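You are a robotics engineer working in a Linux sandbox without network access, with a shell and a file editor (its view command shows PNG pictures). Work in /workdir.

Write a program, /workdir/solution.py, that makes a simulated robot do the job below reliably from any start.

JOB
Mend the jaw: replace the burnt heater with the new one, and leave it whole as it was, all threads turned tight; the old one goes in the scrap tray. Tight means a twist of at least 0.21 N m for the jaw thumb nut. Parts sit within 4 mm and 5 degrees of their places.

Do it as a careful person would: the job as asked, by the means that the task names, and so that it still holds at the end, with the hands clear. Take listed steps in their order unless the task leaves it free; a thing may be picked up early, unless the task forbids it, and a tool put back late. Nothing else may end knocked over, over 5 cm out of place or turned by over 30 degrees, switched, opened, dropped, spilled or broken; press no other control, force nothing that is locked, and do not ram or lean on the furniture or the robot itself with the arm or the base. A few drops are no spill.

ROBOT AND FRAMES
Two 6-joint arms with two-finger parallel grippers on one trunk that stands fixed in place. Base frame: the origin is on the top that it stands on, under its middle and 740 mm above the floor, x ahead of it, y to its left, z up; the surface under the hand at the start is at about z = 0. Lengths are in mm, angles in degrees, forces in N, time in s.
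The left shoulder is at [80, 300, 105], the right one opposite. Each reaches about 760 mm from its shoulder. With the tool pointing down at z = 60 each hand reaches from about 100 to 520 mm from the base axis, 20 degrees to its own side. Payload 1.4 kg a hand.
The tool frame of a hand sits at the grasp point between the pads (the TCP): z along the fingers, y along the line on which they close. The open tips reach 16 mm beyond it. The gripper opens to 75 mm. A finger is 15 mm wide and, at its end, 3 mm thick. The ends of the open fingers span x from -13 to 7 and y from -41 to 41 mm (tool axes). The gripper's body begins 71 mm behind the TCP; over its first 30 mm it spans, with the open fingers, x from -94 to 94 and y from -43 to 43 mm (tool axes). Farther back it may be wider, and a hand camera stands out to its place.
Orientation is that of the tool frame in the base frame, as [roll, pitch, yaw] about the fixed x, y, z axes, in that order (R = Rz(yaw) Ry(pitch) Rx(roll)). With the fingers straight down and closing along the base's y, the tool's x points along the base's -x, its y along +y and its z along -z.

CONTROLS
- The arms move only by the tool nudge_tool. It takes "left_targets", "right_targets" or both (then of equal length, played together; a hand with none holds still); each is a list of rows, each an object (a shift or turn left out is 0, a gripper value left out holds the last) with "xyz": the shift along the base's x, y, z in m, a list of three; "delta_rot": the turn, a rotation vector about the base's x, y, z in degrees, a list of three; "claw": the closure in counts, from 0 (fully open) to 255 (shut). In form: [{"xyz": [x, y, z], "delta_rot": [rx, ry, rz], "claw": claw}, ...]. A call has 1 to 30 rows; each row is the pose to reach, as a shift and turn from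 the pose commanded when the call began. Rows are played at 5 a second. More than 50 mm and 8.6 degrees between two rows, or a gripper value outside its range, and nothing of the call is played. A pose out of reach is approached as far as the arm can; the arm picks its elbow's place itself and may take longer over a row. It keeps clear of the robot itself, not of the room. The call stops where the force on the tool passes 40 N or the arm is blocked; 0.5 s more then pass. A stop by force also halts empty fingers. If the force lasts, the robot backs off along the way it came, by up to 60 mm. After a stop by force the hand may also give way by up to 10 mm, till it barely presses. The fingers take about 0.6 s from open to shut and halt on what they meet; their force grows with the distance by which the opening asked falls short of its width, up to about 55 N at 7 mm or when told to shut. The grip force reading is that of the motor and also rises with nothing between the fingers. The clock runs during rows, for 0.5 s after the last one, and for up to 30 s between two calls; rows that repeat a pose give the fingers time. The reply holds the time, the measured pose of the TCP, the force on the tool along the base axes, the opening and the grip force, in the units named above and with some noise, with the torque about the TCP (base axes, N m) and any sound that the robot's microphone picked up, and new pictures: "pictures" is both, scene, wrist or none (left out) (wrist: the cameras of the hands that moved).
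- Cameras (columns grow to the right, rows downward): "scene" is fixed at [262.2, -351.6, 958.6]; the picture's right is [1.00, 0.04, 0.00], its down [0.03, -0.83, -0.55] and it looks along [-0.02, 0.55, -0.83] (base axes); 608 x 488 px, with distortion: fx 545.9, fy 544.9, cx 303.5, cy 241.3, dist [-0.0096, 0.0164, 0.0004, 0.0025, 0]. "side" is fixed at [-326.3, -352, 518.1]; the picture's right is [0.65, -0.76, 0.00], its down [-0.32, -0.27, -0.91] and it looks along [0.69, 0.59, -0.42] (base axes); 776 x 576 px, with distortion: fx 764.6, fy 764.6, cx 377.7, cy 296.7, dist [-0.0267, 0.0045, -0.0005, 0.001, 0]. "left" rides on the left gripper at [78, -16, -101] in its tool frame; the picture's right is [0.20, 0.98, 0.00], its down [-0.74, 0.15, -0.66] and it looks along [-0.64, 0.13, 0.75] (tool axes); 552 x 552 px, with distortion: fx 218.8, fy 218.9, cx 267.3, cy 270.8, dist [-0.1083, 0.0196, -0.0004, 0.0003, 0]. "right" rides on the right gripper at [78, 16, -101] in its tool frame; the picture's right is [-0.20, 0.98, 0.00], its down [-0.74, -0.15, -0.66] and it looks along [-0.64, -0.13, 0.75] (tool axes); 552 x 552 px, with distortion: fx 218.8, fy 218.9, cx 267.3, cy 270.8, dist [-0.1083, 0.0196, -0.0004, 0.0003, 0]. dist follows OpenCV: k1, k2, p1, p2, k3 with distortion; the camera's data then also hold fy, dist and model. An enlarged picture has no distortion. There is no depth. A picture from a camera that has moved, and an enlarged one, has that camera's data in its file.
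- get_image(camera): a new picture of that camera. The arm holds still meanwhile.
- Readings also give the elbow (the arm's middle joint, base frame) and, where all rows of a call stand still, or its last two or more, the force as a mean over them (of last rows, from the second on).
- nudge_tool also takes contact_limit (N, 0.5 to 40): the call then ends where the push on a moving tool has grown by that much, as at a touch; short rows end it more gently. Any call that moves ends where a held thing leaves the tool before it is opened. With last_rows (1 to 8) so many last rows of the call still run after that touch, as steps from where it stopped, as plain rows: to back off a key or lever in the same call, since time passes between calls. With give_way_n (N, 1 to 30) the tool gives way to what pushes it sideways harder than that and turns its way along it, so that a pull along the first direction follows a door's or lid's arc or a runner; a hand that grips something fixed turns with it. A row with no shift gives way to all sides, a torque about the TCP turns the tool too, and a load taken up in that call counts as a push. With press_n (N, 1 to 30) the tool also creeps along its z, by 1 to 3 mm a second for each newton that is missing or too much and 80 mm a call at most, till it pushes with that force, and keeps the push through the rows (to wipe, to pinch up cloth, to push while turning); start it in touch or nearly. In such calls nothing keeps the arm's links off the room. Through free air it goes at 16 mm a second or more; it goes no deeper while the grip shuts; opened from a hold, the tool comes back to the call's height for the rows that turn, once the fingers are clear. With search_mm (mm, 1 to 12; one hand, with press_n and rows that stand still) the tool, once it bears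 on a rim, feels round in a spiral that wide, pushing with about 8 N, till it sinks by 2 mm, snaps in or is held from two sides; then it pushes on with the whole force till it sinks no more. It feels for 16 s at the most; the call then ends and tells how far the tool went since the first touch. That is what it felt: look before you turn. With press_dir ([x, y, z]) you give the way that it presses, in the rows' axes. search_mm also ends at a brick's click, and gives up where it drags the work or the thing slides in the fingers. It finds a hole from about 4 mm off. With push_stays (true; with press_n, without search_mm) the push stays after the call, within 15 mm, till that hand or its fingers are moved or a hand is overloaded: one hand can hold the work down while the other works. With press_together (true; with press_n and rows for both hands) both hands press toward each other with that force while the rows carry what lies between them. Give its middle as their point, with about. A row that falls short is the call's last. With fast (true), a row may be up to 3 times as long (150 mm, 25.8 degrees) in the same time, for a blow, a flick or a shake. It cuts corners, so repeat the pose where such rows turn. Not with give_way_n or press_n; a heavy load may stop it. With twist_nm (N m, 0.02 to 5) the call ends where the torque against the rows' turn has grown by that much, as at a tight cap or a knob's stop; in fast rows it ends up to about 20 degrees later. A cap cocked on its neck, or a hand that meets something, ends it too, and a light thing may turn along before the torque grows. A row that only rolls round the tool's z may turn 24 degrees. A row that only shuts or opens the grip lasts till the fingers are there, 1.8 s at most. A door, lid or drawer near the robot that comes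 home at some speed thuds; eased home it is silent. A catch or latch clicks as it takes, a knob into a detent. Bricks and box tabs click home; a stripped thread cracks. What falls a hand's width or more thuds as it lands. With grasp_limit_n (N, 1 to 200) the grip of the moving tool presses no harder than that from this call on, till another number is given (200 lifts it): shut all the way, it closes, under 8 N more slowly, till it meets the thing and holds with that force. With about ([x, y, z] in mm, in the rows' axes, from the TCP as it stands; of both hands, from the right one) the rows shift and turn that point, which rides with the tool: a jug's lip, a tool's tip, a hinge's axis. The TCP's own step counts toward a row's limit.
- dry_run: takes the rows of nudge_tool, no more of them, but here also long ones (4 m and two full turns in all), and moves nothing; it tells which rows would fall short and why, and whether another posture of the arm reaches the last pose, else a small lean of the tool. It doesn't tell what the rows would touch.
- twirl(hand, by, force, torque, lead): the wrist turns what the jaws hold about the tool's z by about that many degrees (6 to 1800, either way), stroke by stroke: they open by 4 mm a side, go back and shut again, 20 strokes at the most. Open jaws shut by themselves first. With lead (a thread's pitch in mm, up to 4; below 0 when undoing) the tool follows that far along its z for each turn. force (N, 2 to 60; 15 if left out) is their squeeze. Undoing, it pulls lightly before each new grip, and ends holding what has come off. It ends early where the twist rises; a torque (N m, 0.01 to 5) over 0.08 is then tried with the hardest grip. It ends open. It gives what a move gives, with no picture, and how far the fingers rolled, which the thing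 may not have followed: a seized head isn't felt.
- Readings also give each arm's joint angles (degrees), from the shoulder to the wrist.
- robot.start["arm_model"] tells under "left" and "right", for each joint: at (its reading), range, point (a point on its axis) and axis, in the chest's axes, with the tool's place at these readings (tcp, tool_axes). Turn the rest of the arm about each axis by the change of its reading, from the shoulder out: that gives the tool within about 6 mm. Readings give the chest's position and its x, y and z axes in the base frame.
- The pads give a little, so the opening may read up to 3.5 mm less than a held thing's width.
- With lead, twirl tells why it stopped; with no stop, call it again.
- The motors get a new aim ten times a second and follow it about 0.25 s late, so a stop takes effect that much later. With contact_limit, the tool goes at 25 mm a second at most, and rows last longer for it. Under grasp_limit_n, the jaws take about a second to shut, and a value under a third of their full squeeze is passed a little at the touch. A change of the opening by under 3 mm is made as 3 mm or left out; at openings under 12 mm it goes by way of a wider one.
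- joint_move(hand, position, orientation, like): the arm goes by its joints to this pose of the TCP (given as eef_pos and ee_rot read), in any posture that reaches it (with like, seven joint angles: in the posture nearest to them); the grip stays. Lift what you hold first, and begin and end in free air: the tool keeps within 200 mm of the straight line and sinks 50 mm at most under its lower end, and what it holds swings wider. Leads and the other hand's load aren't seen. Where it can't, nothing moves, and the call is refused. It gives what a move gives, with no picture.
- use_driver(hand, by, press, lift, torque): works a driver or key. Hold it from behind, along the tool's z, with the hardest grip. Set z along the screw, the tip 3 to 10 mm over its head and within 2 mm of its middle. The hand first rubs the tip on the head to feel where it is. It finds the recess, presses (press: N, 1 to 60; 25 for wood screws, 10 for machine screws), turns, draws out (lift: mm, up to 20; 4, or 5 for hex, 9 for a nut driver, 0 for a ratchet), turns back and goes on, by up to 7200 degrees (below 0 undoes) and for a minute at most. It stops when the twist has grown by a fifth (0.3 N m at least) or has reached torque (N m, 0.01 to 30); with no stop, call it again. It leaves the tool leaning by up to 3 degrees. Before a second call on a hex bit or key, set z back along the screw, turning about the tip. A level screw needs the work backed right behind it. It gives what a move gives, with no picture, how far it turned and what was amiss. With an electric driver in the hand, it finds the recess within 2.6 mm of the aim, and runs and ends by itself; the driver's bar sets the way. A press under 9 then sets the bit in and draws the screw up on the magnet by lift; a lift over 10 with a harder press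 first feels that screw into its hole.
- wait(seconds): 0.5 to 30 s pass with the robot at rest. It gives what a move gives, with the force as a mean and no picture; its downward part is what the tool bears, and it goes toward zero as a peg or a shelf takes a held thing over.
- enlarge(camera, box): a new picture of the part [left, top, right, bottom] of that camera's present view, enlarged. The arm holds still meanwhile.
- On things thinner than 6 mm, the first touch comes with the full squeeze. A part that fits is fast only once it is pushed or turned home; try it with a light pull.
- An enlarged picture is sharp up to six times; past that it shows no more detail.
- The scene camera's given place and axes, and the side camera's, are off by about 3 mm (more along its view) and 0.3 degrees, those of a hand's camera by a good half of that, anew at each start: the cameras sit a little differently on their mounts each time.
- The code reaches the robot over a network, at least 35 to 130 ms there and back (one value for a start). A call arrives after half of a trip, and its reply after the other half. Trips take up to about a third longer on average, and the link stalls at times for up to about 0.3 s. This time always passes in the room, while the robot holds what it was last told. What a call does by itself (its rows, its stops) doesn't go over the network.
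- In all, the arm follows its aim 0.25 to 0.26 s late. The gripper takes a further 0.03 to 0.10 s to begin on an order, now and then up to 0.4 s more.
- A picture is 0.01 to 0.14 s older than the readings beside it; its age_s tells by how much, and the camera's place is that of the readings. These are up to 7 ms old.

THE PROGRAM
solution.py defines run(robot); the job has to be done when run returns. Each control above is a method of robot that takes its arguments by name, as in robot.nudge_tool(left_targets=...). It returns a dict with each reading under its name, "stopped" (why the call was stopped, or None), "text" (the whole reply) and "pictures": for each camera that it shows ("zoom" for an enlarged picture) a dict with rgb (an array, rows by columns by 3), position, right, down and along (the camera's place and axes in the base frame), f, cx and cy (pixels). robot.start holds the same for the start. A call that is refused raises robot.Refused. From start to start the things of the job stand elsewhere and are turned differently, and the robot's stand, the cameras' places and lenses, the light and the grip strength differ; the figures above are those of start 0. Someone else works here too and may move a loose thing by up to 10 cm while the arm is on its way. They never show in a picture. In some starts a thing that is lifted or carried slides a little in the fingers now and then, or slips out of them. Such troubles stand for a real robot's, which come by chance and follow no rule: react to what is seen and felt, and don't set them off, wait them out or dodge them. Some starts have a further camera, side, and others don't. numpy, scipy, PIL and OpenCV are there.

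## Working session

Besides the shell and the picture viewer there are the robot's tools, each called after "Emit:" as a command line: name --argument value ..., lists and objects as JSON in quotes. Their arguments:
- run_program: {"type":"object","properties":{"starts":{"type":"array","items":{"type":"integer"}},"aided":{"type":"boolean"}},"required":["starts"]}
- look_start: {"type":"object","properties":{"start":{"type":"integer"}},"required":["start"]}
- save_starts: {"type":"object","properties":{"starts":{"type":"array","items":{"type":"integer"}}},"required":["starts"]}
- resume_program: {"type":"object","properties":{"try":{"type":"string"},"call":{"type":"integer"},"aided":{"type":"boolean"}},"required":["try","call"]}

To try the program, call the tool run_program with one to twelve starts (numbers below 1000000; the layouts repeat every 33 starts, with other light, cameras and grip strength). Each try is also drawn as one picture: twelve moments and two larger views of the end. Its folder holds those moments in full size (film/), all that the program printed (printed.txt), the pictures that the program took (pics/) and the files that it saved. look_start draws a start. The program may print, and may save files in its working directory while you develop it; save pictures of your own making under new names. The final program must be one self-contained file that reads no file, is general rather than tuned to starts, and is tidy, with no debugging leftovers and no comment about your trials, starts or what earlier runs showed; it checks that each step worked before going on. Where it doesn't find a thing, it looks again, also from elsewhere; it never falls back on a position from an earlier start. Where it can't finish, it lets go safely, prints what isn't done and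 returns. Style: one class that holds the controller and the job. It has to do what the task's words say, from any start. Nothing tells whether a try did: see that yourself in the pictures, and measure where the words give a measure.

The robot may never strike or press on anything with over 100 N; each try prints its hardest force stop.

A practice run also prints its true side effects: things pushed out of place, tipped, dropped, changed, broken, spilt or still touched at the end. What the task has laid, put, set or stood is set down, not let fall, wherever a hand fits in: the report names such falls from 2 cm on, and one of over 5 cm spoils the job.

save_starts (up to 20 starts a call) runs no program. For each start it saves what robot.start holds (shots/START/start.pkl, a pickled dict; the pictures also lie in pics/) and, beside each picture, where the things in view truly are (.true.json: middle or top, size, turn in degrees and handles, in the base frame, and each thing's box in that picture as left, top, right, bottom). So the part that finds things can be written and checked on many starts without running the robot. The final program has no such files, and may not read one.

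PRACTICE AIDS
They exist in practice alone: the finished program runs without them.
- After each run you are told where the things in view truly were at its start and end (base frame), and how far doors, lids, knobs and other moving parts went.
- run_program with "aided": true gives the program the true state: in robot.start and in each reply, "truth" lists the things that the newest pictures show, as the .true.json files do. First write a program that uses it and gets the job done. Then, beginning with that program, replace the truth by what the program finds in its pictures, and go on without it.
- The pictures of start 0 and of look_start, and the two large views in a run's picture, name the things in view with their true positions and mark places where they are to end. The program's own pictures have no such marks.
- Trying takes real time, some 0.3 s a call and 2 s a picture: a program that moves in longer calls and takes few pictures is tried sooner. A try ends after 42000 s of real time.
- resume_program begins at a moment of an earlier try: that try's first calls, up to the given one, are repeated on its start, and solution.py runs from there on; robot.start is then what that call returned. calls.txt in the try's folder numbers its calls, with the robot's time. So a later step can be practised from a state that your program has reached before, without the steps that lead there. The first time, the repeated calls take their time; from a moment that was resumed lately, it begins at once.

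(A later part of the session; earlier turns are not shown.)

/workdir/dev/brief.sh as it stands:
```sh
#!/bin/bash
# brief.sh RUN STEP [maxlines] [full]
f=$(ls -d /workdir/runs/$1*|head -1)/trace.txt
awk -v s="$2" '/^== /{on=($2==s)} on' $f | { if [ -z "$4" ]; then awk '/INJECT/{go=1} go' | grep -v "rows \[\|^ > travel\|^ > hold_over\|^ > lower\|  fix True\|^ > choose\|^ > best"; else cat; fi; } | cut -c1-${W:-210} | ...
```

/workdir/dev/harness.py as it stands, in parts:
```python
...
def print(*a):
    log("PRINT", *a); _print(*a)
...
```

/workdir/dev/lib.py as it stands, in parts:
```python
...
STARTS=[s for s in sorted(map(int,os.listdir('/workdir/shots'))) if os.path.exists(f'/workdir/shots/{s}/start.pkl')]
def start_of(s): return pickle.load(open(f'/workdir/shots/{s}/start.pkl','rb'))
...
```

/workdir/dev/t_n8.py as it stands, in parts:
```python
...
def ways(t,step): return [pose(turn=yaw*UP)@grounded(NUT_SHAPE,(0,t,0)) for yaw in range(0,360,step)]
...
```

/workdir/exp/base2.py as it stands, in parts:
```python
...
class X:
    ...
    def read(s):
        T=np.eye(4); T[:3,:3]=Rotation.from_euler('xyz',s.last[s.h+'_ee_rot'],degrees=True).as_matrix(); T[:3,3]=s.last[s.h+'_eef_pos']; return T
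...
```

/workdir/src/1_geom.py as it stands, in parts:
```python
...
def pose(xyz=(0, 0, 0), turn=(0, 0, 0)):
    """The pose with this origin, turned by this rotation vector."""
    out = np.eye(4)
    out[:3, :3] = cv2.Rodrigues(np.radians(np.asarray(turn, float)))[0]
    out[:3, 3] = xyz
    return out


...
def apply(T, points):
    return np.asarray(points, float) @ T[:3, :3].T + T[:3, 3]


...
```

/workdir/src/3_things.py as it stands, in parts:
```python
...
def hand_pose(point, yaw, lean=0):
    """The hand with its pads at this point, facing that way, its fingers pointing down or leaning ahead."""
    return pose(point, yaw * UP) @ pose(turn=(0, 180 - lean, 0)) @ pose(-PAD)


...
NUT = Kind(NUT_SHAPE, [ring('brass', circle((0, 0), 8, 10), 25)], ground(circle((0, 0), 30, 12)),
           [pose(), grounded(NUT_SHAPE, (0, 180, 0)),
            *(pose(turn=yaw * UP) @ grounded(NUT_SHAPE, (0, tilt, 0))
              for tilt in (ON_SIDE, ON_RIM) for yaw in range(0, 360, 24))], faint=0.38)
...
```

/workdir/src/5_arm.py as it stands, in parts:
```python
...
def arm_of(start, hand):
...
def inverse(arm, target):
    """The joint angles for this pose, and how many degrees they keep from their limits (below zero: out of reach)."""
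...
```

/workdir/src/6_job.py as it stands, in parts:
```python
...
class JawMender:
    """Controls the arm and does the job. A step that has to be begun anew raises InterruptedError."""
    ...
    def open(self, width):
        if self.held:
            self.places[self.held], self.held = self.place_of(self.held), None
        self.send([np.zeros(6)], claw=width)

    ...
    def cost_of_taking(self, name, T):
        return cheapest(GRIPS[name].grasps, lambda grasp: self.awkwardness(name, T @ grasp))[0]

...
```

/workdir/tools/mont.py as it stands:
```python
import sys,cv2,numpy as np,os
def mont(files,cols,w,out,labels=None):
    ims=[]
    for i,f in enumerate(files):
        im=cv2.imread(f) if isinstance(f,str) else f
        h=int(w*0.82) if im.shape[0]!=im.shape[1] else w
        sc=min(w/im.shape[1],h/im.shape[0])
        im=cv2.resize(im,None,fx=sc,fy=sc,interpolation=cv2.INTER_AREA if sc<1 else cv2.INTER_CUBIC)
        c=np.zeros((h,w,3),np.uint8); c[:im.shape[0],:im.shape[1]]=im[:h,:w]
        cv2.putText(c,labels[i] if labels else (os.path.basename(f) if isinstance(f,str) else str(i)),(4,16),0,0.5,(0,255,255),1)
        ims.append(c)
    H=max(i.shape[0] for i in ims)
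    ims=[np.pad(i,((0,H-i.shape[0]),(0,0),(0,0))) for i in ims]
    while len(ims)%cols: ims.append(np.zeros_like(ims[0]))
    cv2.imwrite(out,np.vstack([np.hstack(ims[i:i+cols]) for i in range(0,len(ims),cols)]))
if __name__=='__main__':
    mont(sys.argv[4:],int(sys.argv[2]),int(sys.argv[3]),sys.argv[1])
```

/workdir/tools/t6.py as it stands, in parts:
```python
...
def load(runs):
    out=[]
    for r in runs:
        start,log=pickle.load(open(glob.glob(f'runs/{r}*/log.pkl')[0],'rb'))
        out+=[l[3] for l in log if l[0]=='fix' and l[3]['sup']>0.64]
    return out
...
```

```bash
cd /workdir/dev && cat > t_foot.py <<'EOF'
from lib import *
st=start_of(STARTS[0]); arm=arm_of(st,'right'); print(arm.points, arm.axes, arm.limits, arm.at, sep='\n')
for r in (50,70,90,110,130,150,180):
    out=[]
    for lean in range(-90,31,10):
        T=hand_pose((80+r*math.cos(-0.9),-300+r*math.sin(-0.9),14),-0.9*57.3,lean)
        a,m=inverse(arm,T); out.append(f'{lean}:{m:.0f}')
    print(r,*out)
EOF
python3 t_foot.py; ls ../runs/043_start97/pics | tail -5; python3 - <<'EOF'
import cv2
im=cv2.imread('/workdir/runs/043_start97/film/11_4639s.png'); print(im.shape)
h,w=im.shape[:2]; c=im[int(h*.2):int(h*.6),int(w*.5):int(w*.9)]; cv2.imwrite('/workdir/view/m1.png',cv2.resize(c,None,fx=4,fy=4,interpolation=cv2.INTER_CUBIC))
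EOF
```

```text
[[  60.1 -300.    64. ]
 [  80.1 -299.9  104.9]
 [  98.9 -299.8  368.3]
 [ 351.1 -298.6  370.9]
 [ 390.8 -298.5  297. ]
 [ 351.4 -298.5  261.6]]
[[ 0.  0.  1.]
 [-0.  1.  0.]
 [-0.  1.  0.]
 [-0.  1.  0.]
 [-1. -0. -0.]
 [ 0.  0. -1.]]
[[-148.  173.]
 [ -88.  118.]
 [  28.  175.]
 [ -88.   88.]
 [   2.  178.]
 [-118.  118.]]
[ 0.26  4.08 99.07 76.71 89.74  0.65]
50 -90:-0 -80:4 -70:8 -60:12 -50:15 -40:19 -30:21 -20:23 -10:24 0:22 10:19 20:17 30:9
70 -90:-5 -80:-0 -70:4 -60:9 -50:13 -40:17 -30:21 -20:24 -10:26 0:25 10:21 20:17 30:12
90 -90:-9 -80:-4 -70:1 -60:6 -50:11 -40:16 -30:20 -20:24 -10:28 0:28 10:23 20:18 30:14
110 -90:-13 -80:-8 -70:-3 -60:3 -50:8 -40:14 -30:19 -20:24 -10:29 0:31 10:25 20:19 30:15
130 -90:-17 -80:-12 -70:-6 -60:-0 -50:6 -40:12 -30:18 -20:24 -10:29 0:34 10:28 20:21 30:15
150 -90:-22 -80:-16 -70:-10 -60:-4 -50:3 -40:9 -30:16 -20:23 -10:29 0:36 10:31 20:24 30:17
180 -90:-29 -80:-23 -70:-16 -60:-9 -50:-2 -40:6 -30:13 -20:21 -10:29 0:36 10:36 20:28 30:20
997_zoom.png
998_side.json
998_side.png
999_zoom.json
999_zoom.png
(400, 640, 3)
```

View /workdir/view/m1.png

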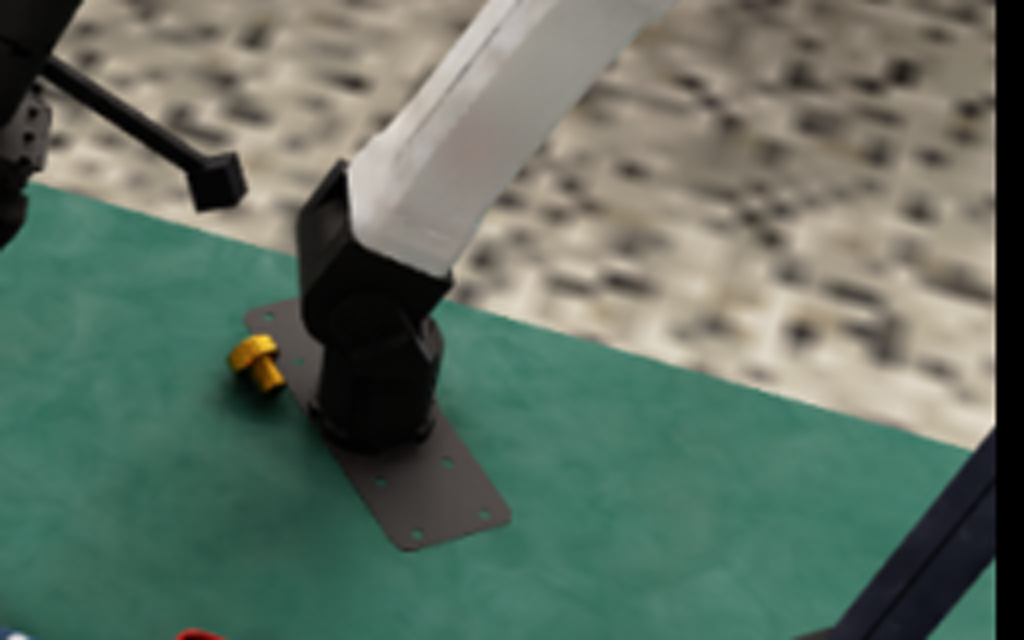

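```bash
cd /workdir/dev && cat > t_where.py <<'EOF'
from lib import *
import re
rows=[]
for d in sorted(glob.glob('/workdir/runs/0[234]*_*')):
    if not os.path.exists(d+'/trace.txt'): continue
    L=open(d+'/trace.txt').read().split('\n')
    ck=sorted(glob.glob(d+'/ckpt_*.pkl'))
    if not ck or not any('INJECT' in l for l in L): continue
    try: st=pickle.load(open(ck[0],'rb'))[1]; jaw=st['places']['jaw']
    except Exception as e: continue
    idx=[i for i,l in enumerate(L) if l.startswith('INJECT') and 'nut' in l]
    for i in idx:
        end=next((k for k in range(i+1,len(L)) if L[k].startswith(('==','INJECT'))),len(L))
        t=next((l for l in L[i:end] if 'TRUTH' in l),None)
        if not t: continue
        nuts=[np.array(m.split(),float) for m in re.findall(r'thumb nut \[([^\]]*)\]',t)]
        fail=any('FAILED' in l or 'too many' in l for l in L[i:end]); cant=sum('cannot take' in l for l in L[i:end])
        loose=[n for n in nuts if n[2]<70]
        rows.append((fail,cant))
        if fail or cant: print(d[14:],'FAIL' if fail else '',cant,st['hand'],'nuts',len(nuts),[f"J{n} B{apply(jaw,n).round()}" for n in loose])
print(len(rows),sum(r[0] for r in rows))
EOF
python3 t_where.py
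```

```text
024_start5 FAIL 0 right nuts 2 ['J[ 43. -79.  15.] B[ 366. -332.   15.]']
028_start3 FAIL 8 right nuts 2 ['J[ -94. -178.   12.] B[ 168. -206.   12.]']
028_start39 FAIL 0 left nuts 2 ['J[-64. -69.  15.] B[292. 241.  15.]', 'J[ 195. -171.   15.] B[ 37. 130.  15.]']
028_start39 FAIL 0 left nuts 2 ['J[  18. -136.   15.] B[187. 230.  15.]', 'J[ 195. -171.   15.] B[ 37. 130.  15.]']
028_start7 FAIL 0 right nuts 2 ['J[   3. -348.   14.] B[ 111. -387.   14.]']
031_start3 FAIL 0 right nuts 2 ['J[ 99. -19.  16.] B[ 417. -229.   16.]']
031_start39 FAIL 1 left nuts 2 ['J[-103. -123.   15.] B[282. 307.  15.]', 'J[-181. -192.   12.] B[288. 411.  12.]']
033_start41 FAIL 0 left nuts 2 ['J[-106.  -85.   15.] B[359. 336.  15.]', 'J[ 84. -58.  12.] B[244. 183.  12.]']
033_start43 FAIL 9 right nuts 2 ['J[ -94. -114.   15.] B[ 212. -155.   15.]', 'J[1240. -680. -728.] B[  754. -1498.  -728.]']
033_start46 FAIL 7 left nuts 2 ['J[-87. -92.  15.] B[357. 335.  15.]', 'J[  79. -238.   15.] B[136. 321.  15.]']
033_start47 FAIL 9 right nuts 2 ['J[ 58. -75.  12.] B[ 340. -233.   12.]', 'J[ 95. -83.  15.] B[ 360. -265.   15.]']
033_start51 FAIL 5 right nuts 2 ['J[-120. -109.   15.] B[157. -99.  15.]', 'J[ 277. -323.   14.] B[ 288. -531.   14.]']
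040_start65 FAIL 0 left nuts 2 ['J[-22. -52.  12.] B[335. 267.  12.]', 'J[ -69. -176.   12.] B[281. 388.  12.]']
040_start75  3 right nuts 2 ['J[1958.  188. -728.] B[ 1908. -1425.  -728.]']
105 13
```

```bash
cd /workdir/dev && cat > t_foot2.py <<'EOF'
from lib import *
st=pickle.load(open('/workdir/runs/042_start5/ckpt_1.pkl','rb'))[1]
j=JawMender.__new__(JawMender); vars(j).update(st); j.readings=start_of(STARTS[0]); j.tries=0
for r in (64,75,85,95,105,115,130):
    p=(60+r*math.cos(-0.7),-300+r*math.sin(-0.7),0)
    out=[]
    for way in (NUT.ways[0],*NUT.ways[2:17:3]):
        T=pose(p)@way; j.places['second nut']=T
        out.append(j.cost_of_taking('second nut',T))
    print(r,np.round(out,0))
EOF
python3 t_foot2.py; ls /workdir/runs/043_start97/pics | grep -c side
```

```text
64 [inf inf inf inf inf inf]
75 [34. inf inf inf inf inf]
85 [29. 57. inf 70. inf 33.]
95 [28. 31. 59. 66. 57. 31.]
105 [23. 28. 55. 65. 54. 28.]
115 [18. 25. 52. 62. 52. 25.]
130 [ 8. 24. 30. 59. 26. 21.]
100
```

```bash
cd /workdir && ./mk drop
```

```text
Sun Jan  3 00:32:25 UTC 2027
```

Emit:
run_program --starts '[65,70,66,67,73,74,77,78]' --aided true

```text
start 65: the program ran to its end; ended at 1471 s after 1064 calls; force stops 0; side effects: none; picture: runs/044_start65/film.png
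truly, at the start (base frame, mm): new heater middle [172.0, 45.0, 26.0], turned -45.0 degrees; clamp bar middle [357.0, 209.0, 65.0], turned -135.0 degrees; jaw thumb nut middle [375.0, 255.0, 79.0], turned -135.0 degrees; jaw thumb nut middle [339.0, 163.0, 79.0], turned -135.0 degrees; burnt heater middle [339.0, 190.0, 50.0], turned -34.0 degrees; scrap tray top [541.0, 407.0, 4.0], turned -133.0 degrees; scrap tray middle [541.0, 407.0, 18.0], turned -133.0 degrees; leaflet middle [538.0, 42.0, 133.0], turned -118.0 degrees
truly, at the end (base frame, mm): new heater middle [339.0, 191.0, 50.0], turned -45.0 degrees; clamp bar middle [357.0, 209.0, 65.0], turned -135.0 degrees; jaw thumb nut middle [375.0, 255.0, 79.0], turned -16.0 degrees; jaw thumb nut middle [339.0, 163.0, 79.0], turned -3.0 degrees; burnt heater middle [542.0, 407.0, 12.0], turned -44.0 degrees; scrap tray top [540.0, 407.0, 4.0], turned -133.0 degrees; leaflet middle [538.0, 42.0, 133.0], turned -118.0 degrees; scrap tray middle [540.0, 407.0, 18.0], turned -133.0 degrees
leaflet foot 115.99999999999996
the first nut slipped from the fingers
the second nut slipped from the fingers
the bar slipped from the fingers
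the burnt heater slipped from the fingers
the new heater slipped from the fingers
the new heater did not go down
the bar slipped from the fingers
the first nut is not where it was
the first nut slipped from the fingers
first nut: twist 0.03 N m
first nut: twist 0.43 N m
the second nut slipped from the fingers
the second nut is not where it was put
second nut: twist 0.04 N m
second nut: twist 0.48 N m
The jaw is mended.
all done
calls 1064 pics 269 clock 1470.9 real 1762

start 70: the program ran to its end; ended at 2965 s after 1701 calls; force stops 0; side effects: none; picture: runs/044_start70/film.png
truly, at the start (base frame, mm): new heater middle [485.0, -288.0, 26.0], turned 45.0 degrees; clamp bar middle [322.0, -103.0, 65.0], turned -45.0 degrees; jaw thumb nut middle [276.0, -85.0, 79.0], turned -45.0 degrees; jaw thumb nut middle [368.0, -120.0, 79.0], turned -45.0 degrees; burnt heater middle [340.0, -121.0, 50.0], turned 56.0 degrees; scrap tray top [124.0, 81.0, 4.0], turned -43.0 degrees; leaflet middle [532.0, -7.0, 133.0], turned -41.0 degrees; scrap tray middle [124.0, 81.0, 18.0], turned -43.0 degrees
truly, at the end (base frame, mm): new heater middle [340.0, -121.0, 50.0], turned 45.0 degrees; clamp bar middle [321.0, -103.0, 65.0], turned -45.0 degrees; jaw thumb nut middle [276.0, -85.0, 79.0], turned 163.0 degrees; jaw thumb nut middle [368.0, -120.0, 79.0], turned 69.0 degrees; burnt heater middle [126.0, 83.0, 12.0], turned -132.0 degrees; scrap tray top [124.0, 81.0, 4.0], turned -43.0 degrees; leaflet middle [532.0, -7.0, 133.0], turned -41.0 degrees; scrap tray middle [124.0, 81.0, 18.0], turned -43.0 degrees
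leaflet foot 99.99999999999997
the first nut slipped from the fingers
the first nut lies where the hand cannot take it
the second nut slipped from the fingers
the bar slipped from the fingers
the burnt heater slipped from the fingers
the burnt heater sits askew in the fingers
the new heater slipped from the fingers
the bar slipped from the fingers
the arm was stopped on its way
the first nut is not where it was
the first nut slipped from the fingers
first nut: twist 0.05 N m
first nut: twist 0.48 N m
the second nut slipped from the fingers
second nut: twist 0.08 N m
second nut: twist 0.42 N m
The jaw is mended.
all done
calls 1701 pics 672 clock 2964.6 real 4066

start 66: the program ran to its end; ended at 1604 s after 1209 calls; force stops 0; side effects: none; picture: runs/044_start66/film.png
truly, at the start (base frame, mm): new heater middle [172.0, 45.0, 26.0], turned -45.0 degrees; clamp bar middle [357.0, 209.0, 65.0], turned -135.0 degrees; jaw thumb nut middle [375.0, 255.0, 79.0], turned -135.0 degrees; jaw thumb nut middle [339.0, 163.0, 79.0], turned -135.0 degrees; burnt heater middle [339.0, 190.0, 50.0], turned -34.0 degrees; scrap tray top [541.0, 407.0, 4.0], turned -133.0 degrees; scrap tray middle [541.0, 407.0, 18.0], turned -133.0 degrees; leaflet middle [502.0, -30.0, 133.0], turned -119.0 degrees
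truly, at the end (base frame, mm): new heater middle [339.0, 191.0, 50.0], turned -45.0 degrees; clamp bar middle [358.0, 209.0, 65.0], turned -135.0 degrees; jaw thumb nut middle [375.0, 255.0, 79.0], turned -164.0 degrees; jaw thumb nut middle [339.0, 163.0, 79.0], turned 73.0 degrees; burnt heater middle [543.0, 410.0, 12.0], turned -44.0 degrees; scrap tray top [541.0, 407.0, 4.0], turned -133.0 degrees; scrap tray middle [541.0, 407.0, 18.0], turned -133.0 degrees; leaflet middle [502.0, -30.0, 133.0], turned -119.0 degrees
leaflet foot 127.99999999999999
the first nut slipped from the fingers
the second nut slipped from the fingers
the bar slipped from the fingers
the burnt heater slipped from the fingers
the burnt heater sits askew in the fingers
the new heater slipped from the fingers
the bar is not where it was
the bar slipped from the fingers
the first nut slipped from the fingers
first nut: twist 0.07 N m
first nut: twist 0.51 N m
the second nut is not where it was
the second nut slipped from the fingers
the second nut is not where it was put
second nut: twist 0.05 N m
second nut: twist 0.48 N m
The jaw is mended.
all done
calls 1209 pics 380 clock 1604.3 real 1996

start 67: the program ran to its end; ended at 1669 s after 1153 calls; force stops 0; side effects: none; picture: runs/044_start67/film.png
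truly, at the start (base frame, mm): new heater middle [520.0, -323.0, 26.0], turned 45.0 degrees; clamp bar middle [357.0, -138.0, 65.0], turned -45.0 degrees; jaw thumb nut middle [311.0, -120.0, 79.0], turned -45.0 degrees; jaw thumb nut middle [403.0, -156.0, 79.0], turned -45.0 degrees; burnt heater middle [375.0, -156.0, 50.0], turned 56.0 degrees; scrap tray top [159.0, 46.0, 4.0], turned -43.0 degrees; leaflet middle [494.0, 4.0, 133.0], turned -46.0 degrees; scrap tray middle [159.0, 46.0, 18.0], turned -43.0 degrees
truly, at the end (base frame, mm): new heater middle [375.0, -156.0, 50.0], turned -135.0 degrees; clamp bar middle [357.0, -138.0, 65.0], turned -45.0 degrees; jaw thumb nut middle [311.0, -120.0, 79.0], turned -117.0 degrees; jaw thumb nut middle [403.0, -156.0, 79.0], turned 130.0 degrees; burnt heater middle [158.0, 43.0, 12.0], turned 49.0 degrees; scrap tray top [159.0, 46.0, 4.0], turned -43.0 degrees; leaflet middle [494.0, 4.0, 133.0], turned -46.0 degrees; scrap tray middle [159.0, 46.0, 18.0], turned -43.0 degrees
leaflet foot 96.0
the first nut slipped from the fingers
the second nut slipped from the fingers
the bar slipped from the fingers
the burnt heater slipped from the fingers
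the new heater slipped from the fingers
the bar slipped from the fingers
the first nut slipped from the fingers
first nut: twist 0.03 N m
first nut: twist 0.52 N m
the second nut is not where it was put
the second nut slipped from the fingers
the second nut is not where it was put
second nut: twist 0.51 N m
The jaw is mended.
all done
calls 1153 pics 311 clock 1669.2 real 2054

start 73: the program ran to its end; ended at 1508 s after 1086 calls; force stops 0; side effects: none; picture: runs/044_start73/film.png
truly, at the start (base frame, mm): new heater middle [520.0, -323.0, 26.0], turned 45.0 degrees; clamp bar middle [357.0, -138.0, 65.0], turned -45.0 degrees; jaw thumb nut middle [311.0, -120.0, 79.0], turned -45.0 degrees; jaw thumb nut middle [403.0, -156.0, 79.0], turned -45.0 degrees; burnt heater middle [375.0, -156.0, 50.0], turned 56.0 degrees; scrap tray top [159.0, 46.0, 4.0], turned -43.0 degrees; leaflet middle [497.0, 16.0, 133.0], turned -34.0 degrees; scrap tray middle [159.0, 46.0, 18.0], turned -43.0 degrees
truly, at the end (base frame, mm): new heater middle [376.0, -156.0, 50.0], turned 45.0 degrees; clamp bar middle [357.0, -138.0, 65.0], turned -45.0 degrees; jaw thumb nut middle [311.0, -120.0, 79.0], turned -110.0 degrees; jaw thumb nut middle [403.0, -156.0, 79.0], turned 48.0 degrees; burnt heater middle [159.0, 46.0, 12.0], turned -126.0 degrees; scrap tray top [159.0, 46.0, 4.0], turned -43.0 degrees; leaflet middle [497.0, 16.0, 133.0], turned -34.0 degrees; scrap tray middle [159.0, 46.0, 18.0], turned -43.0 degrees
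leaflet foot 95.99999999999997
the first nut slipped from the fingers
the bar slipped from the fingers
the burnt heater slipped from the fingers
the burnt heater sits askew in the fingers
the new heater slipped from the fingers
the bar slipped from the fingers
the first nut slipped from the fingers
the first nut is not where it was put
first nut: twist 0.03 N m
first nut: twist 0.02 N m
first nut: twist 0.53 N m
the second nut slipped from the fingers
the second nut is not where it was put
second nut: twist 0.47 N m
The jaw is mended.
all done
calls 1086 pics 304 clock 1507.9 real 1814

start 74: the program ran to its end; ended at 702 s after 502 calls; force stops 4, the hardest at 48 N; side effects: none; picture: runs/044_start74/film.png
truly, at the start (base frame, mm): new heater middle [172.0, 45.0, 26.0], turned -45.0 degrees; clamp bar middle [357.0, 209.0, 65.0], turned -135.0 degrees; jaw thumb nut middle [375.0, 255.0, 79.0], turned -135.0 degrees; jaw thumb nut middle [339.0, 163.0, 79.0], turned -135.0 degrees; burnt heater middle [339.0, 190.0, 50.0], turned -34.0 degrees; scrap tray top [541.0, 407.0, 4.0], turned -133.0 degrees; scrap tray middle [541.0, 407.0, 18.0], turned -133.0 degrees; leaflet middle [560.0, 34.0, 133.0], turned -130.0 degrees
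truly, at the end (base frame, mm): new heater middle [172.0, 45.0, 26.0], turned -45.0 degrees; clamp bar middle [370.0, 201.0, 69.0], turned -151.0 degrees; jaw thumb nut middle [344.0, 322.0, 15.0], turned 114.0 degrees; jaw thumb nut middle [240.0, 208.0, 15.0], turned 109.0 degrees; burnt heater middle [339.0, 190.0, 50.0], turned -45.0 degrees; scrap tray top [541.0, 407.0, 4.0], turned -133.0 degrees; leaflet middle [560.0, 34.0, 133.0], turned -130.0 degrees; scrap tray middle [541.0, 407.0, 18.0], turned -133.0 degrees
leaflet foot 159.99999999999997
the first nut slipped from the fingers
the second nut slipped from the fingers
the bar slipped from the fingers
the bar is not where it was
the bar slipped from the fingers
the arm was stopped on its way
the bar slipped from the fingers
the bar slipped from the fingers
the arm was stopped on its way
the bar slipped from the fingers
the arm was stopped on its way
the arm was stopped on its way
FAILED step 3 too many mishaps with the bar
The jaw is not mended: too many mishaps with the bar.
Not done: take off (bar)
Not done: scrap (burnt heater)
Not done: lay in (new heater)
Not done: close (bar)
Not done: screw on (first nut)
Not done: screw on (second nut)
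all done
calls 502 pics 147 clock 702.5 real 940

start 77: the program ran to its end; ended at 1486 s after 1131 calls; force stops 0; side effects: none; picture: runs/044_start77/film.png
truly, at the start (base frame, mm): new heater middle [520.0, -323.0, 26.0], turned 45.0 degrees; clamp bar middle [357.0, -138.0, 65.0], turned -45.0 degrees; jaw thumb nut middle [311.0, -120.0, 79.0], turned -45.0 degrees; jaw thumb nut middle [403.0, -156.0, 79.0], turned -45.0 degrees; burnt heater middle [375.0, -156.0, 50.0], turned 56.0 degrees; scrap tray top [159.0, 46.0, 4.0], turned -43.0 degrees; leaflet middle [566.0, 11.0, 133.0], turned -46.0 degrees; scrap tray middle [159.0, 46.0, 18.0], turned -43.0 degrees
truly, at the end (base frame, mm): new heater middle [375.0, -156.0, 50.0], turned -135.0 degrees; clamp bar middle [358.0, -138.0, 65.0], turned -45.0 degrees; jaw thumb nut middle [311.0, -120.0, 79.0], turned 92.0 degrees; jaw thumb nut middle [403.0, -156.0, 79.0], turned -163.0 degrees; burnt heater middle [163.0, 47.0, 12.0], turned -131.0 degrees; scrap tray top [159.0, 46.0, 4.0], turned -43.0 degrees; leaflet middle [566.0, 11.0, 133.0], turned -46.0 degrees; scrap tray middle [159.0, 46.0, 18.0], turned -43.0 degrees
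leaflet foot 152.0
the first nut slipped from the fingers
the arm was stopped on its way
the second nut is not where it was put
the burnt heater slipped from the fingers
the burnt heater sits askew in the fingers
the new heater does not lie in its groove
the new heater cannot be put down in this grasp
the bar slipped from the fingers
the first nut slipped from the fingers
first nut: twist 0.04 N m
first nut: twist 0.02 N m
first nut: twist 0.46 N m
the second nut slipped from the fingers
second nut: twist 0.04 N m
second nut: twist 0.05 N m
second nut: twist 0.48 N m
The jaw is mended.
all done
calls 1131 pics 340 clock 1486.1 real 1837

start 78: the program ran to its end; ended at 1506 s after 1058 calls; force stops 0; side effects: none; picture: runs/044_start78/film.png
truly, at the start (base frame, mm): new heater middle [556.0, -429.0, 26.0], turned 45.0 degrees; clamp bar middle [392.0, -244.0, 65.0], turned -45.0 degrees; jaw thumb nut middle [346.0, -226.0, 79.0], turned -45.0 degrees; jaw thumb nut middle [438.0, -262.0, 79.0], turned -45.0 degrees; burnt heater middle [411.0, -262.0, 50.0], turned 56.0 degrees; scrap tray top [194.0, -60.0, 4.0], turned -43.0 degrees; leaflet middle [618.0, -116.0, 133.0], turned -41.0 degrees; scrap tray middle [194.0, -60.0, 18.0], turned -43.0 degrees
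truly, at the end (base frame, mm): new heater middle [410.0, -262.0, 50.0], turned -135.0 degrees; clamp bar middle [392.0, -243.0, 65.0], turned -45.0 degrees; jaw thumb nut middle [346.0, -226.0, 79.0], turned 69.0 degrees; jaw thumb nut middle [438.0, -262.0, 79.0], turned -85.0 degrees; burnt heater middle [196.0, -54.0, 12.0], turned -137.0 degrees; scrap tray top [194.0, -60.0, 4.0], turned -43.0 degrees; leaflet middle [618.0, -116.0, 133.0], turned -41.0 degrees; scrap tray middle [194.0, -60.0, 18.0], turned -43.0 degrees
leaflet foot 139.99999999999994
the first nut slipped from the fingers
the second nut slipped from the fingers
the bar slipped from the fingers
the burnt heater slipped from the fingers
the new heater slipped from the fingers
the bar slipped from the fingers
the first nut slipped from the fingers
the first nut is not where it was put
first nut: twist 0.06 N m
first nut: twist 0.03 N m
first nut: twist 0.41 N m
the second nut slipped from the fingers
the second nut is not where it was put
second nut: twist 0.07 N m
second nut: twist 0.05 N m
second nut: twist 0.38 N m
The jaw is mended.
all done
calls 1058 pics 269 clock 1505.5 real 1762
```

```bash
cd /workdir && W=250 dev/brief.sh 044_start74 3 900 full | grep -v "scan\|cand False\|way z\|> find\|> seek\|rank\|  fix\|picture\|> best\|> choose\|> travel\|> lower" | sed 's/TRUTH.*lamp bar/TRUTH bar/; s/thumb nut.*//' | awk '/INJECT/{go=1} go' | cut -c1-215 | head -75
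```

```text
INJECT bar 3 of 22
    22 rows [ -1.79  -0.66  17.36   2.91  -3.06 -90.29]   -> #344 t451.7 J[  0.34   0.55 115.98] z[0.13 0.22] yaw -190.6 F[-0.1, -0.2, 0.1] Tz 0.03 w0.8 g0.0
PRINT the bar slipped from the fingers
 > recover bar
    1 rows [0. 0. 0. 0. 0. 0.] claw 34  -> #345 t452.7 J[  0.2    0.55 116.28] z[0.13 0.22] yaw -190.6 F[0.3, -0.6, -0.4] Tz -0.01 w33.8 g0.1
    5 rows [-0.23  0.14 25.01  0.   -0.01 -0.  ]   -> #346 t454.3 J[  0.39   0.41 140.74] z[0.05 0.33] yaw -190.6 F[0.0, 0.2, 0.2] Tz -0.01 w33.8 g0.2
  measure bar True [fit 93 sup 0.51 len 380 d [-4.13 -2.89 -2.8   0.18 -0.18 -0.18]] like 0.86 shows 0.68 J [ 4.97 -0.85 47.2  -0.    0.26 -0.18] 
 > park bar
 > pick bar
 < grasp [   0.    -0.    31.5 -180.     0.     0. ] lean 0.0 5.2s
    1 rows [0. 0. 0. 0. 0. 0.] claw 34  -> #349 t461.5 J[  0.18   0.62 140.72] z[0.07 0.43] yaw -190.6 F[-1.2, -0.4, 0.1] Tz 0.01 w33.8 g0.0
    4 rows [ -4.27  -2.48 -21.52   0.1    0.43  10.44]   -> #350 t463.0 J[  6.35  -1.14 119.53] z[-0.01 -0.44] yaw -180.8 F[1.6, 0.3, 0.8] Tz 0.01 w33.8 g0.0
  measure bar False [fit 95 sup 0.43 len 329 d [ 0.98 -0.9  -4.39  0.03 -0.03  0.02]] like 0.92 shows 0.68 J [ 4.97 -0.85 47.2  -0.    0.26 -0.18] 
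PRINT the bar is not where it was
 > recover bar
    1 rows [0. 0. 0. 0. 0. 0.] claw 34  -> #355 t466.8 J[  6.23  -1.11 119.28] z[ 0.25 -0.49] yaw -180.8 F[0.4, 0.2, 0.0] Tz -0.02 w33.8 g0.1
    5 rows [-0.02 -0.11 25.01  0.   -0.01 -0.  ]   -> #356 t468.4 J[  5.12   0.66 143.68] z[-0.05  0.  ] yaw -180.6 F[-1.4, 0.3, -0.7] Tz -0.01 w33.8 g0.2
  measure bar False [fit 96 sup 0.47 len 368 d [ 1.06 -0.95 -1.4   0.33 -0.35 -0.07]] like 0.92 shows 0.68 J [ 4.97 -0.85 47.2  -0.    0.26 -0.18] 
    12 rows [-11.93  17.54  13.33   2.22  -1.9  -59.71]   -> #359 t473.0 J[  0.07 -21.46 158.06] z[-0.1  -0.17] yaw -239.7 F[-0.7, -0.6, 0.7] Tz 0.02 w33.8 g0.0
    TRUTH bar [-3. 13. 68.] y-22 t7; 
     cand True fit 98 sup 0.84 len 371 like 1.00 shows 0.89 J[-4. 19. 64.] yaw -22 slant 7
 < found J[-4. 19. 64.] yaw -22 slant 7
 > park bar
 > pick bar
 < grasp [   1.56   -0.     31.36 -179.32    0.     15.69] lean 10.000000000000012 5.0s
    1 rows [0. 0. 0. 0. 0. 0.] claw 34  -> #366 t486.5 J[  0.24 -21.17 158.33] z[-0.22 -0.25] yaw -239.6 F[0.3, 0.2, 0.1] Tz 0.04 w33.8 g0.0
    11 rows [ 33.67 -31.65 -33.16   4.97  -5.4   37.57]   -> #367 t489.4 J[ -0.75  23.52 125.77] z[-8.79 -2.82] yaw -202.6 F[0.6, -0.3, -0.3] Tz -0.01 w33.8 g0.1
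  measure bar True [fit 100 sup 0.78 len 369 d [-0.13 -0.37 -0.23  0.79  0.07  0.02]] like 1.00 shows 0.94 J [ -3.93  17.56  53.67  -7.22  -1.14 -21.75] 
    2 rows [  1.24   2.23 -21.56   0.61  -0.31   0.86]   -> #372 t493.6 J[ -1.66  24.07 104.56] z[-9.31 -3.37] yaw -202.1 F[0.1, -0.5, 0.3] Tz 0.0 w33.8 g0.0
    1 rows [-0.86  0.73 -1.86  0.18 -0.06  0.12]   -> #373 t494.4 J[ -1.74  23.28 101.52] z[-9.74 -3.64] yaw -201.9 F[1.0, -0.2, 0.0] Tz 0.0 w33.8 g0.1
    1 rows [-0.36  0.13  1.24 -0.3   0.06 -0.04]   -> #374 t495.1 J[ -2.53  23.16 101.99] z[-9.46 -3.56] yaw -201.7 F[-0.2, -0.2, 0.5] Tz -0.02 w33.8 g0.1
  measure bar True [fit 102 sup 0.73 len 376 d [-0.15  0.29  0.37  0.22 -0.11  0.09]] like 1.00 shows 0.88 J [ -4.03  17.25  54.04  -7.34  -0.94 -21.65] 
    1 rows [-0.95  0.22 -5.4   0.16  0.04 -0.13]   -> #379 t499.1 J[-1.25 21.81 97.81] z[-9.56 -3.55] yaw -201.8 F[0.6, 0.2, 0.0] Tz 0.0 w33.8 g0.0
    7 rows [  0.1    1.55 -12.6    0.11  -0.1   -0.04]  {'contact_limit': 6} -> #380 t501.1 J[-1.06 20.55 84.88] z[-9.74 -3.49] yaw -201.8 F[0.9, -0.1, 0.4] Tz 0.02 w33.8 g0.1
 < short -0.33
    1 rows [0. 0. 0. 0. 0. 0.] claw 0 {'grasp_limit_n': 50} -> #381 t502.6 J[-1.88 20.55 84.46] z[-9.73 -3.5 ] yaw -201.7 F[-3.6, -0.1, 0.2] Tz -0.06 w13.7 g49.9
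    3 rows [ 0.59 -1.75 15.86 -0.    0.01  0.  ]   -> #382 t503.8 J[-0.16 20.8  89.95] z[-9.15 -4.69] yaw -201.7 F[-4.8, 2.1, -25.8] Tz -0.01 w13.7 g50.6
 < goal J[  -0. -140.   11.] yaw -90 slant 0
 > set_down 20
    17 rows [-15.44  13.92  24.93   2.21  -2.98 -68.48]   -> #383 t505.6 J[ -1.46  21.56 126.18] z[-10.11  -2.46] yaw -206.9 F[1.4, -1.3, 0.8] Tz 0.03 w0.0 g19.8 stopped in row 6 (left hand): the held thing left the
PRINT the bar slipped from the fingers
 > recover bar
    1 rows [0. 0. 0. 0. 0. 0.] claw 34  -> #384 t506.8 J[ -1.53  21.49 125.88] z[-10.1   -2.46] yaw -206.9 F[-0.3, 0.5, 0.1] Tz -0.02 w34.0 g0.0
    5 rows [ 0.71 -2.82 24.81 -0.01  0.01  0.  ]   -> #385 t508.4 J[ -0.4   24.2  151.37] z[-10.16  -2.3 ] yaw -207.1 F[-0.7, -0.5, -0.1] Tz -0.03 w34.0 g0.0
    10 rows [-27.69  35.94   9.47 -11.39   3.41  37.31]   -> #386 t511.1 J[ -4.41 -19.26 157.32] z[ 0.21 -0.34] yaw -169.8 F[0.5, 0.2, -0.4] Tz -0.03 w34.0 g0.0
    TRUTH bar [-3. 10. 69.] y-18 t7; 
     cand True fit 104 sup 0.77 len 328 like 1.00 shows 0.97 J[-4. 16. 64.] yaw -18 slant 6
 < found J[-4. 16. 64.] yaw -18 slant 6
 > park bar
 > pick bar
 < grasp [   1.56   -0.     31.36 -179.32    0.     15.69] lean 10.000000000000012 3.8s
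    1 rows [0. 0. 0. 0. 0. 0.] claw 34  -> #393 t529.5 J[ -4.73 -19.21 158.15] z[ 0.21 -0.09] yaw -169.9 F[0.9, 0.2, -0.4] Tz 0.01 w34.0 g0.0
    11 rows [ 25.53 -33.43 -35.06  10.29  -3.13 -28.67]   -> #394 t532.4 J[  0.04  20.8  124.13] z[-8.79 -2.52] yaw -198.2 F[1.6, -1.0, 1.1] Tz 0.01 w34.0 g0.2
  measure bar True [fit 106 sup 0.78 len 368 d [-0.21  0.18  0.59  0.91  0.43 -0.02]] like 1.00 shows 0.94 J [ -3.81  14.75  54.19  -6.9   -0.94 -18.54] 
    2 rows [  0.6    1.21 -20.41   1.31   0.19  -0.67]   -> #399 t536.5 J[ -0.66  19.38 104.76] z[-9.57 -3.64] yaw -198.5 F[1.5, 0.5, 0.9] Tz -0.03 w34.0 g0.1
    1 rows [ 1.1   0.21 -1.51  0.07  0.   -0.15]   -> #400 t537.3 J[ -1.5   20.22 103.65] z[-9.67 -3.61] yaw -198.5 F[0.0, 0.0, 0.3] Tz 0.04 w34.0 g0.0
  measure bar True [fit 108 sup 0.74 len 378 d [-0.14  0.07  0.46  0.59  0.1   0.1 ]] like 1.00 shows 0.89 J [ -3.76  14.6   54.65  -7.44  -0.68 -18.42] 
    1 rows [-0.39  0.28 -6.92  0.5   0.3  -0.13]   -> #405 t541.2 J[-1.49 19.66 97.3 ] z[-9.91 -4.46] yaw -198.8 F[-0.2, 0.1, 0.5] Tz 0.01 w34.0 g0.1
    6 rows [ -0.54   1.42 -11.42  -0.2   -0.29   0.23]  {'contact_limit': 6} -> #406 t543.0 J[-1.57 19.11 86.12] z[-10.09  -4.07] yaw -198.9 F[1.1, -0.3, 0.3] Tz -0.02 w34.0 g0.0
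 < short 0.33
    1 rows [0. 0. 0. 0. 0. 0.] claw 0 {'grasp_limit_n': 50} -> #407 t544.4 J[-3.01 18.35 85.44] z[-10.21  -4.15] yaw -198.8 F[0.7, -0.5, 0.8] Tz 0.01 w13.7 g50.3
    3 rows [ 0.75 -1.8  15.87 -0.01  0.01 -0.  ]   -> #408 t545.6 J[-1.57 19.14 89.4 ] z[-9.61 -5.4 ] yaw -198.8 F[-6.8, 3.2, -30.5] Tz 0.03 w13.7 g50.6
 < goal J[-150. -165.   11.] yaw -90 slant 0
 > set_down 20
    17 rows [-15.3   11.66  25.59   2.31  -3.17 -71.38]   -> #409 t546.9 J[-1.35 19.38 91.  ] z[-9.38 -5.4 ] yaw -198.6 F[2.7, 0.5, 3.0] Tz 0.01 w13.7 g50.3 stops so far: 1, the hardest at 43 N stopped in row 2 (lef
PRINT the arm was stopped on its way
 > recover bar
    2 rows [ 0.64 -1.51 11.87 -0.    0.01 -0.  ]   -> #410 t547.9 J[-0.63 19.38 93.7 ] z[-9.08 -6.31] yaw -198.7 F[-5.7, 4.9, -23.0] Tz -0.02 w13.7 g51.1 stops so far: 1, the hardest at 43 N
  measure bar True [fit 109 sup 0.74 len 330 d [ 1.99  0.87 -2.68  2.11 -4.4  -1.22]] like 0.92 shows 0.76 J [ -2.84  15.11  60.4   -8.67   2.76 -19.22] in hand [ 3.21 -0.36 34.  ]
 > park bar
 < goal J[  -0. -140.   11.] yaw -90 slant 0
 > set_down 20
    17 rows [-14.89  12.6   20.8    2.27  -3.16 -71.37]   -> #413 t551.4 J[ -1.25  21.62 128.88] z[-9.59 -5.06] yaw -199.7 F[0.0, -0.4, -0.4] Tz 0.04 w0.0 g20.2 stops so far: 1, the hardest at 43 N stopped in row 5 
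PRINT the bar slipped from the fingers
 > recover bar
```

```bash
cd /workdir && ./mk final && cmp solution.py old/solution_043.py && echo same && wc -l solution.py && awk 'length>120' solution.py | wc -l
```

```text
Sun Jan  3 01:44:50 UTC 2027
same
1522 solution.py
0
```

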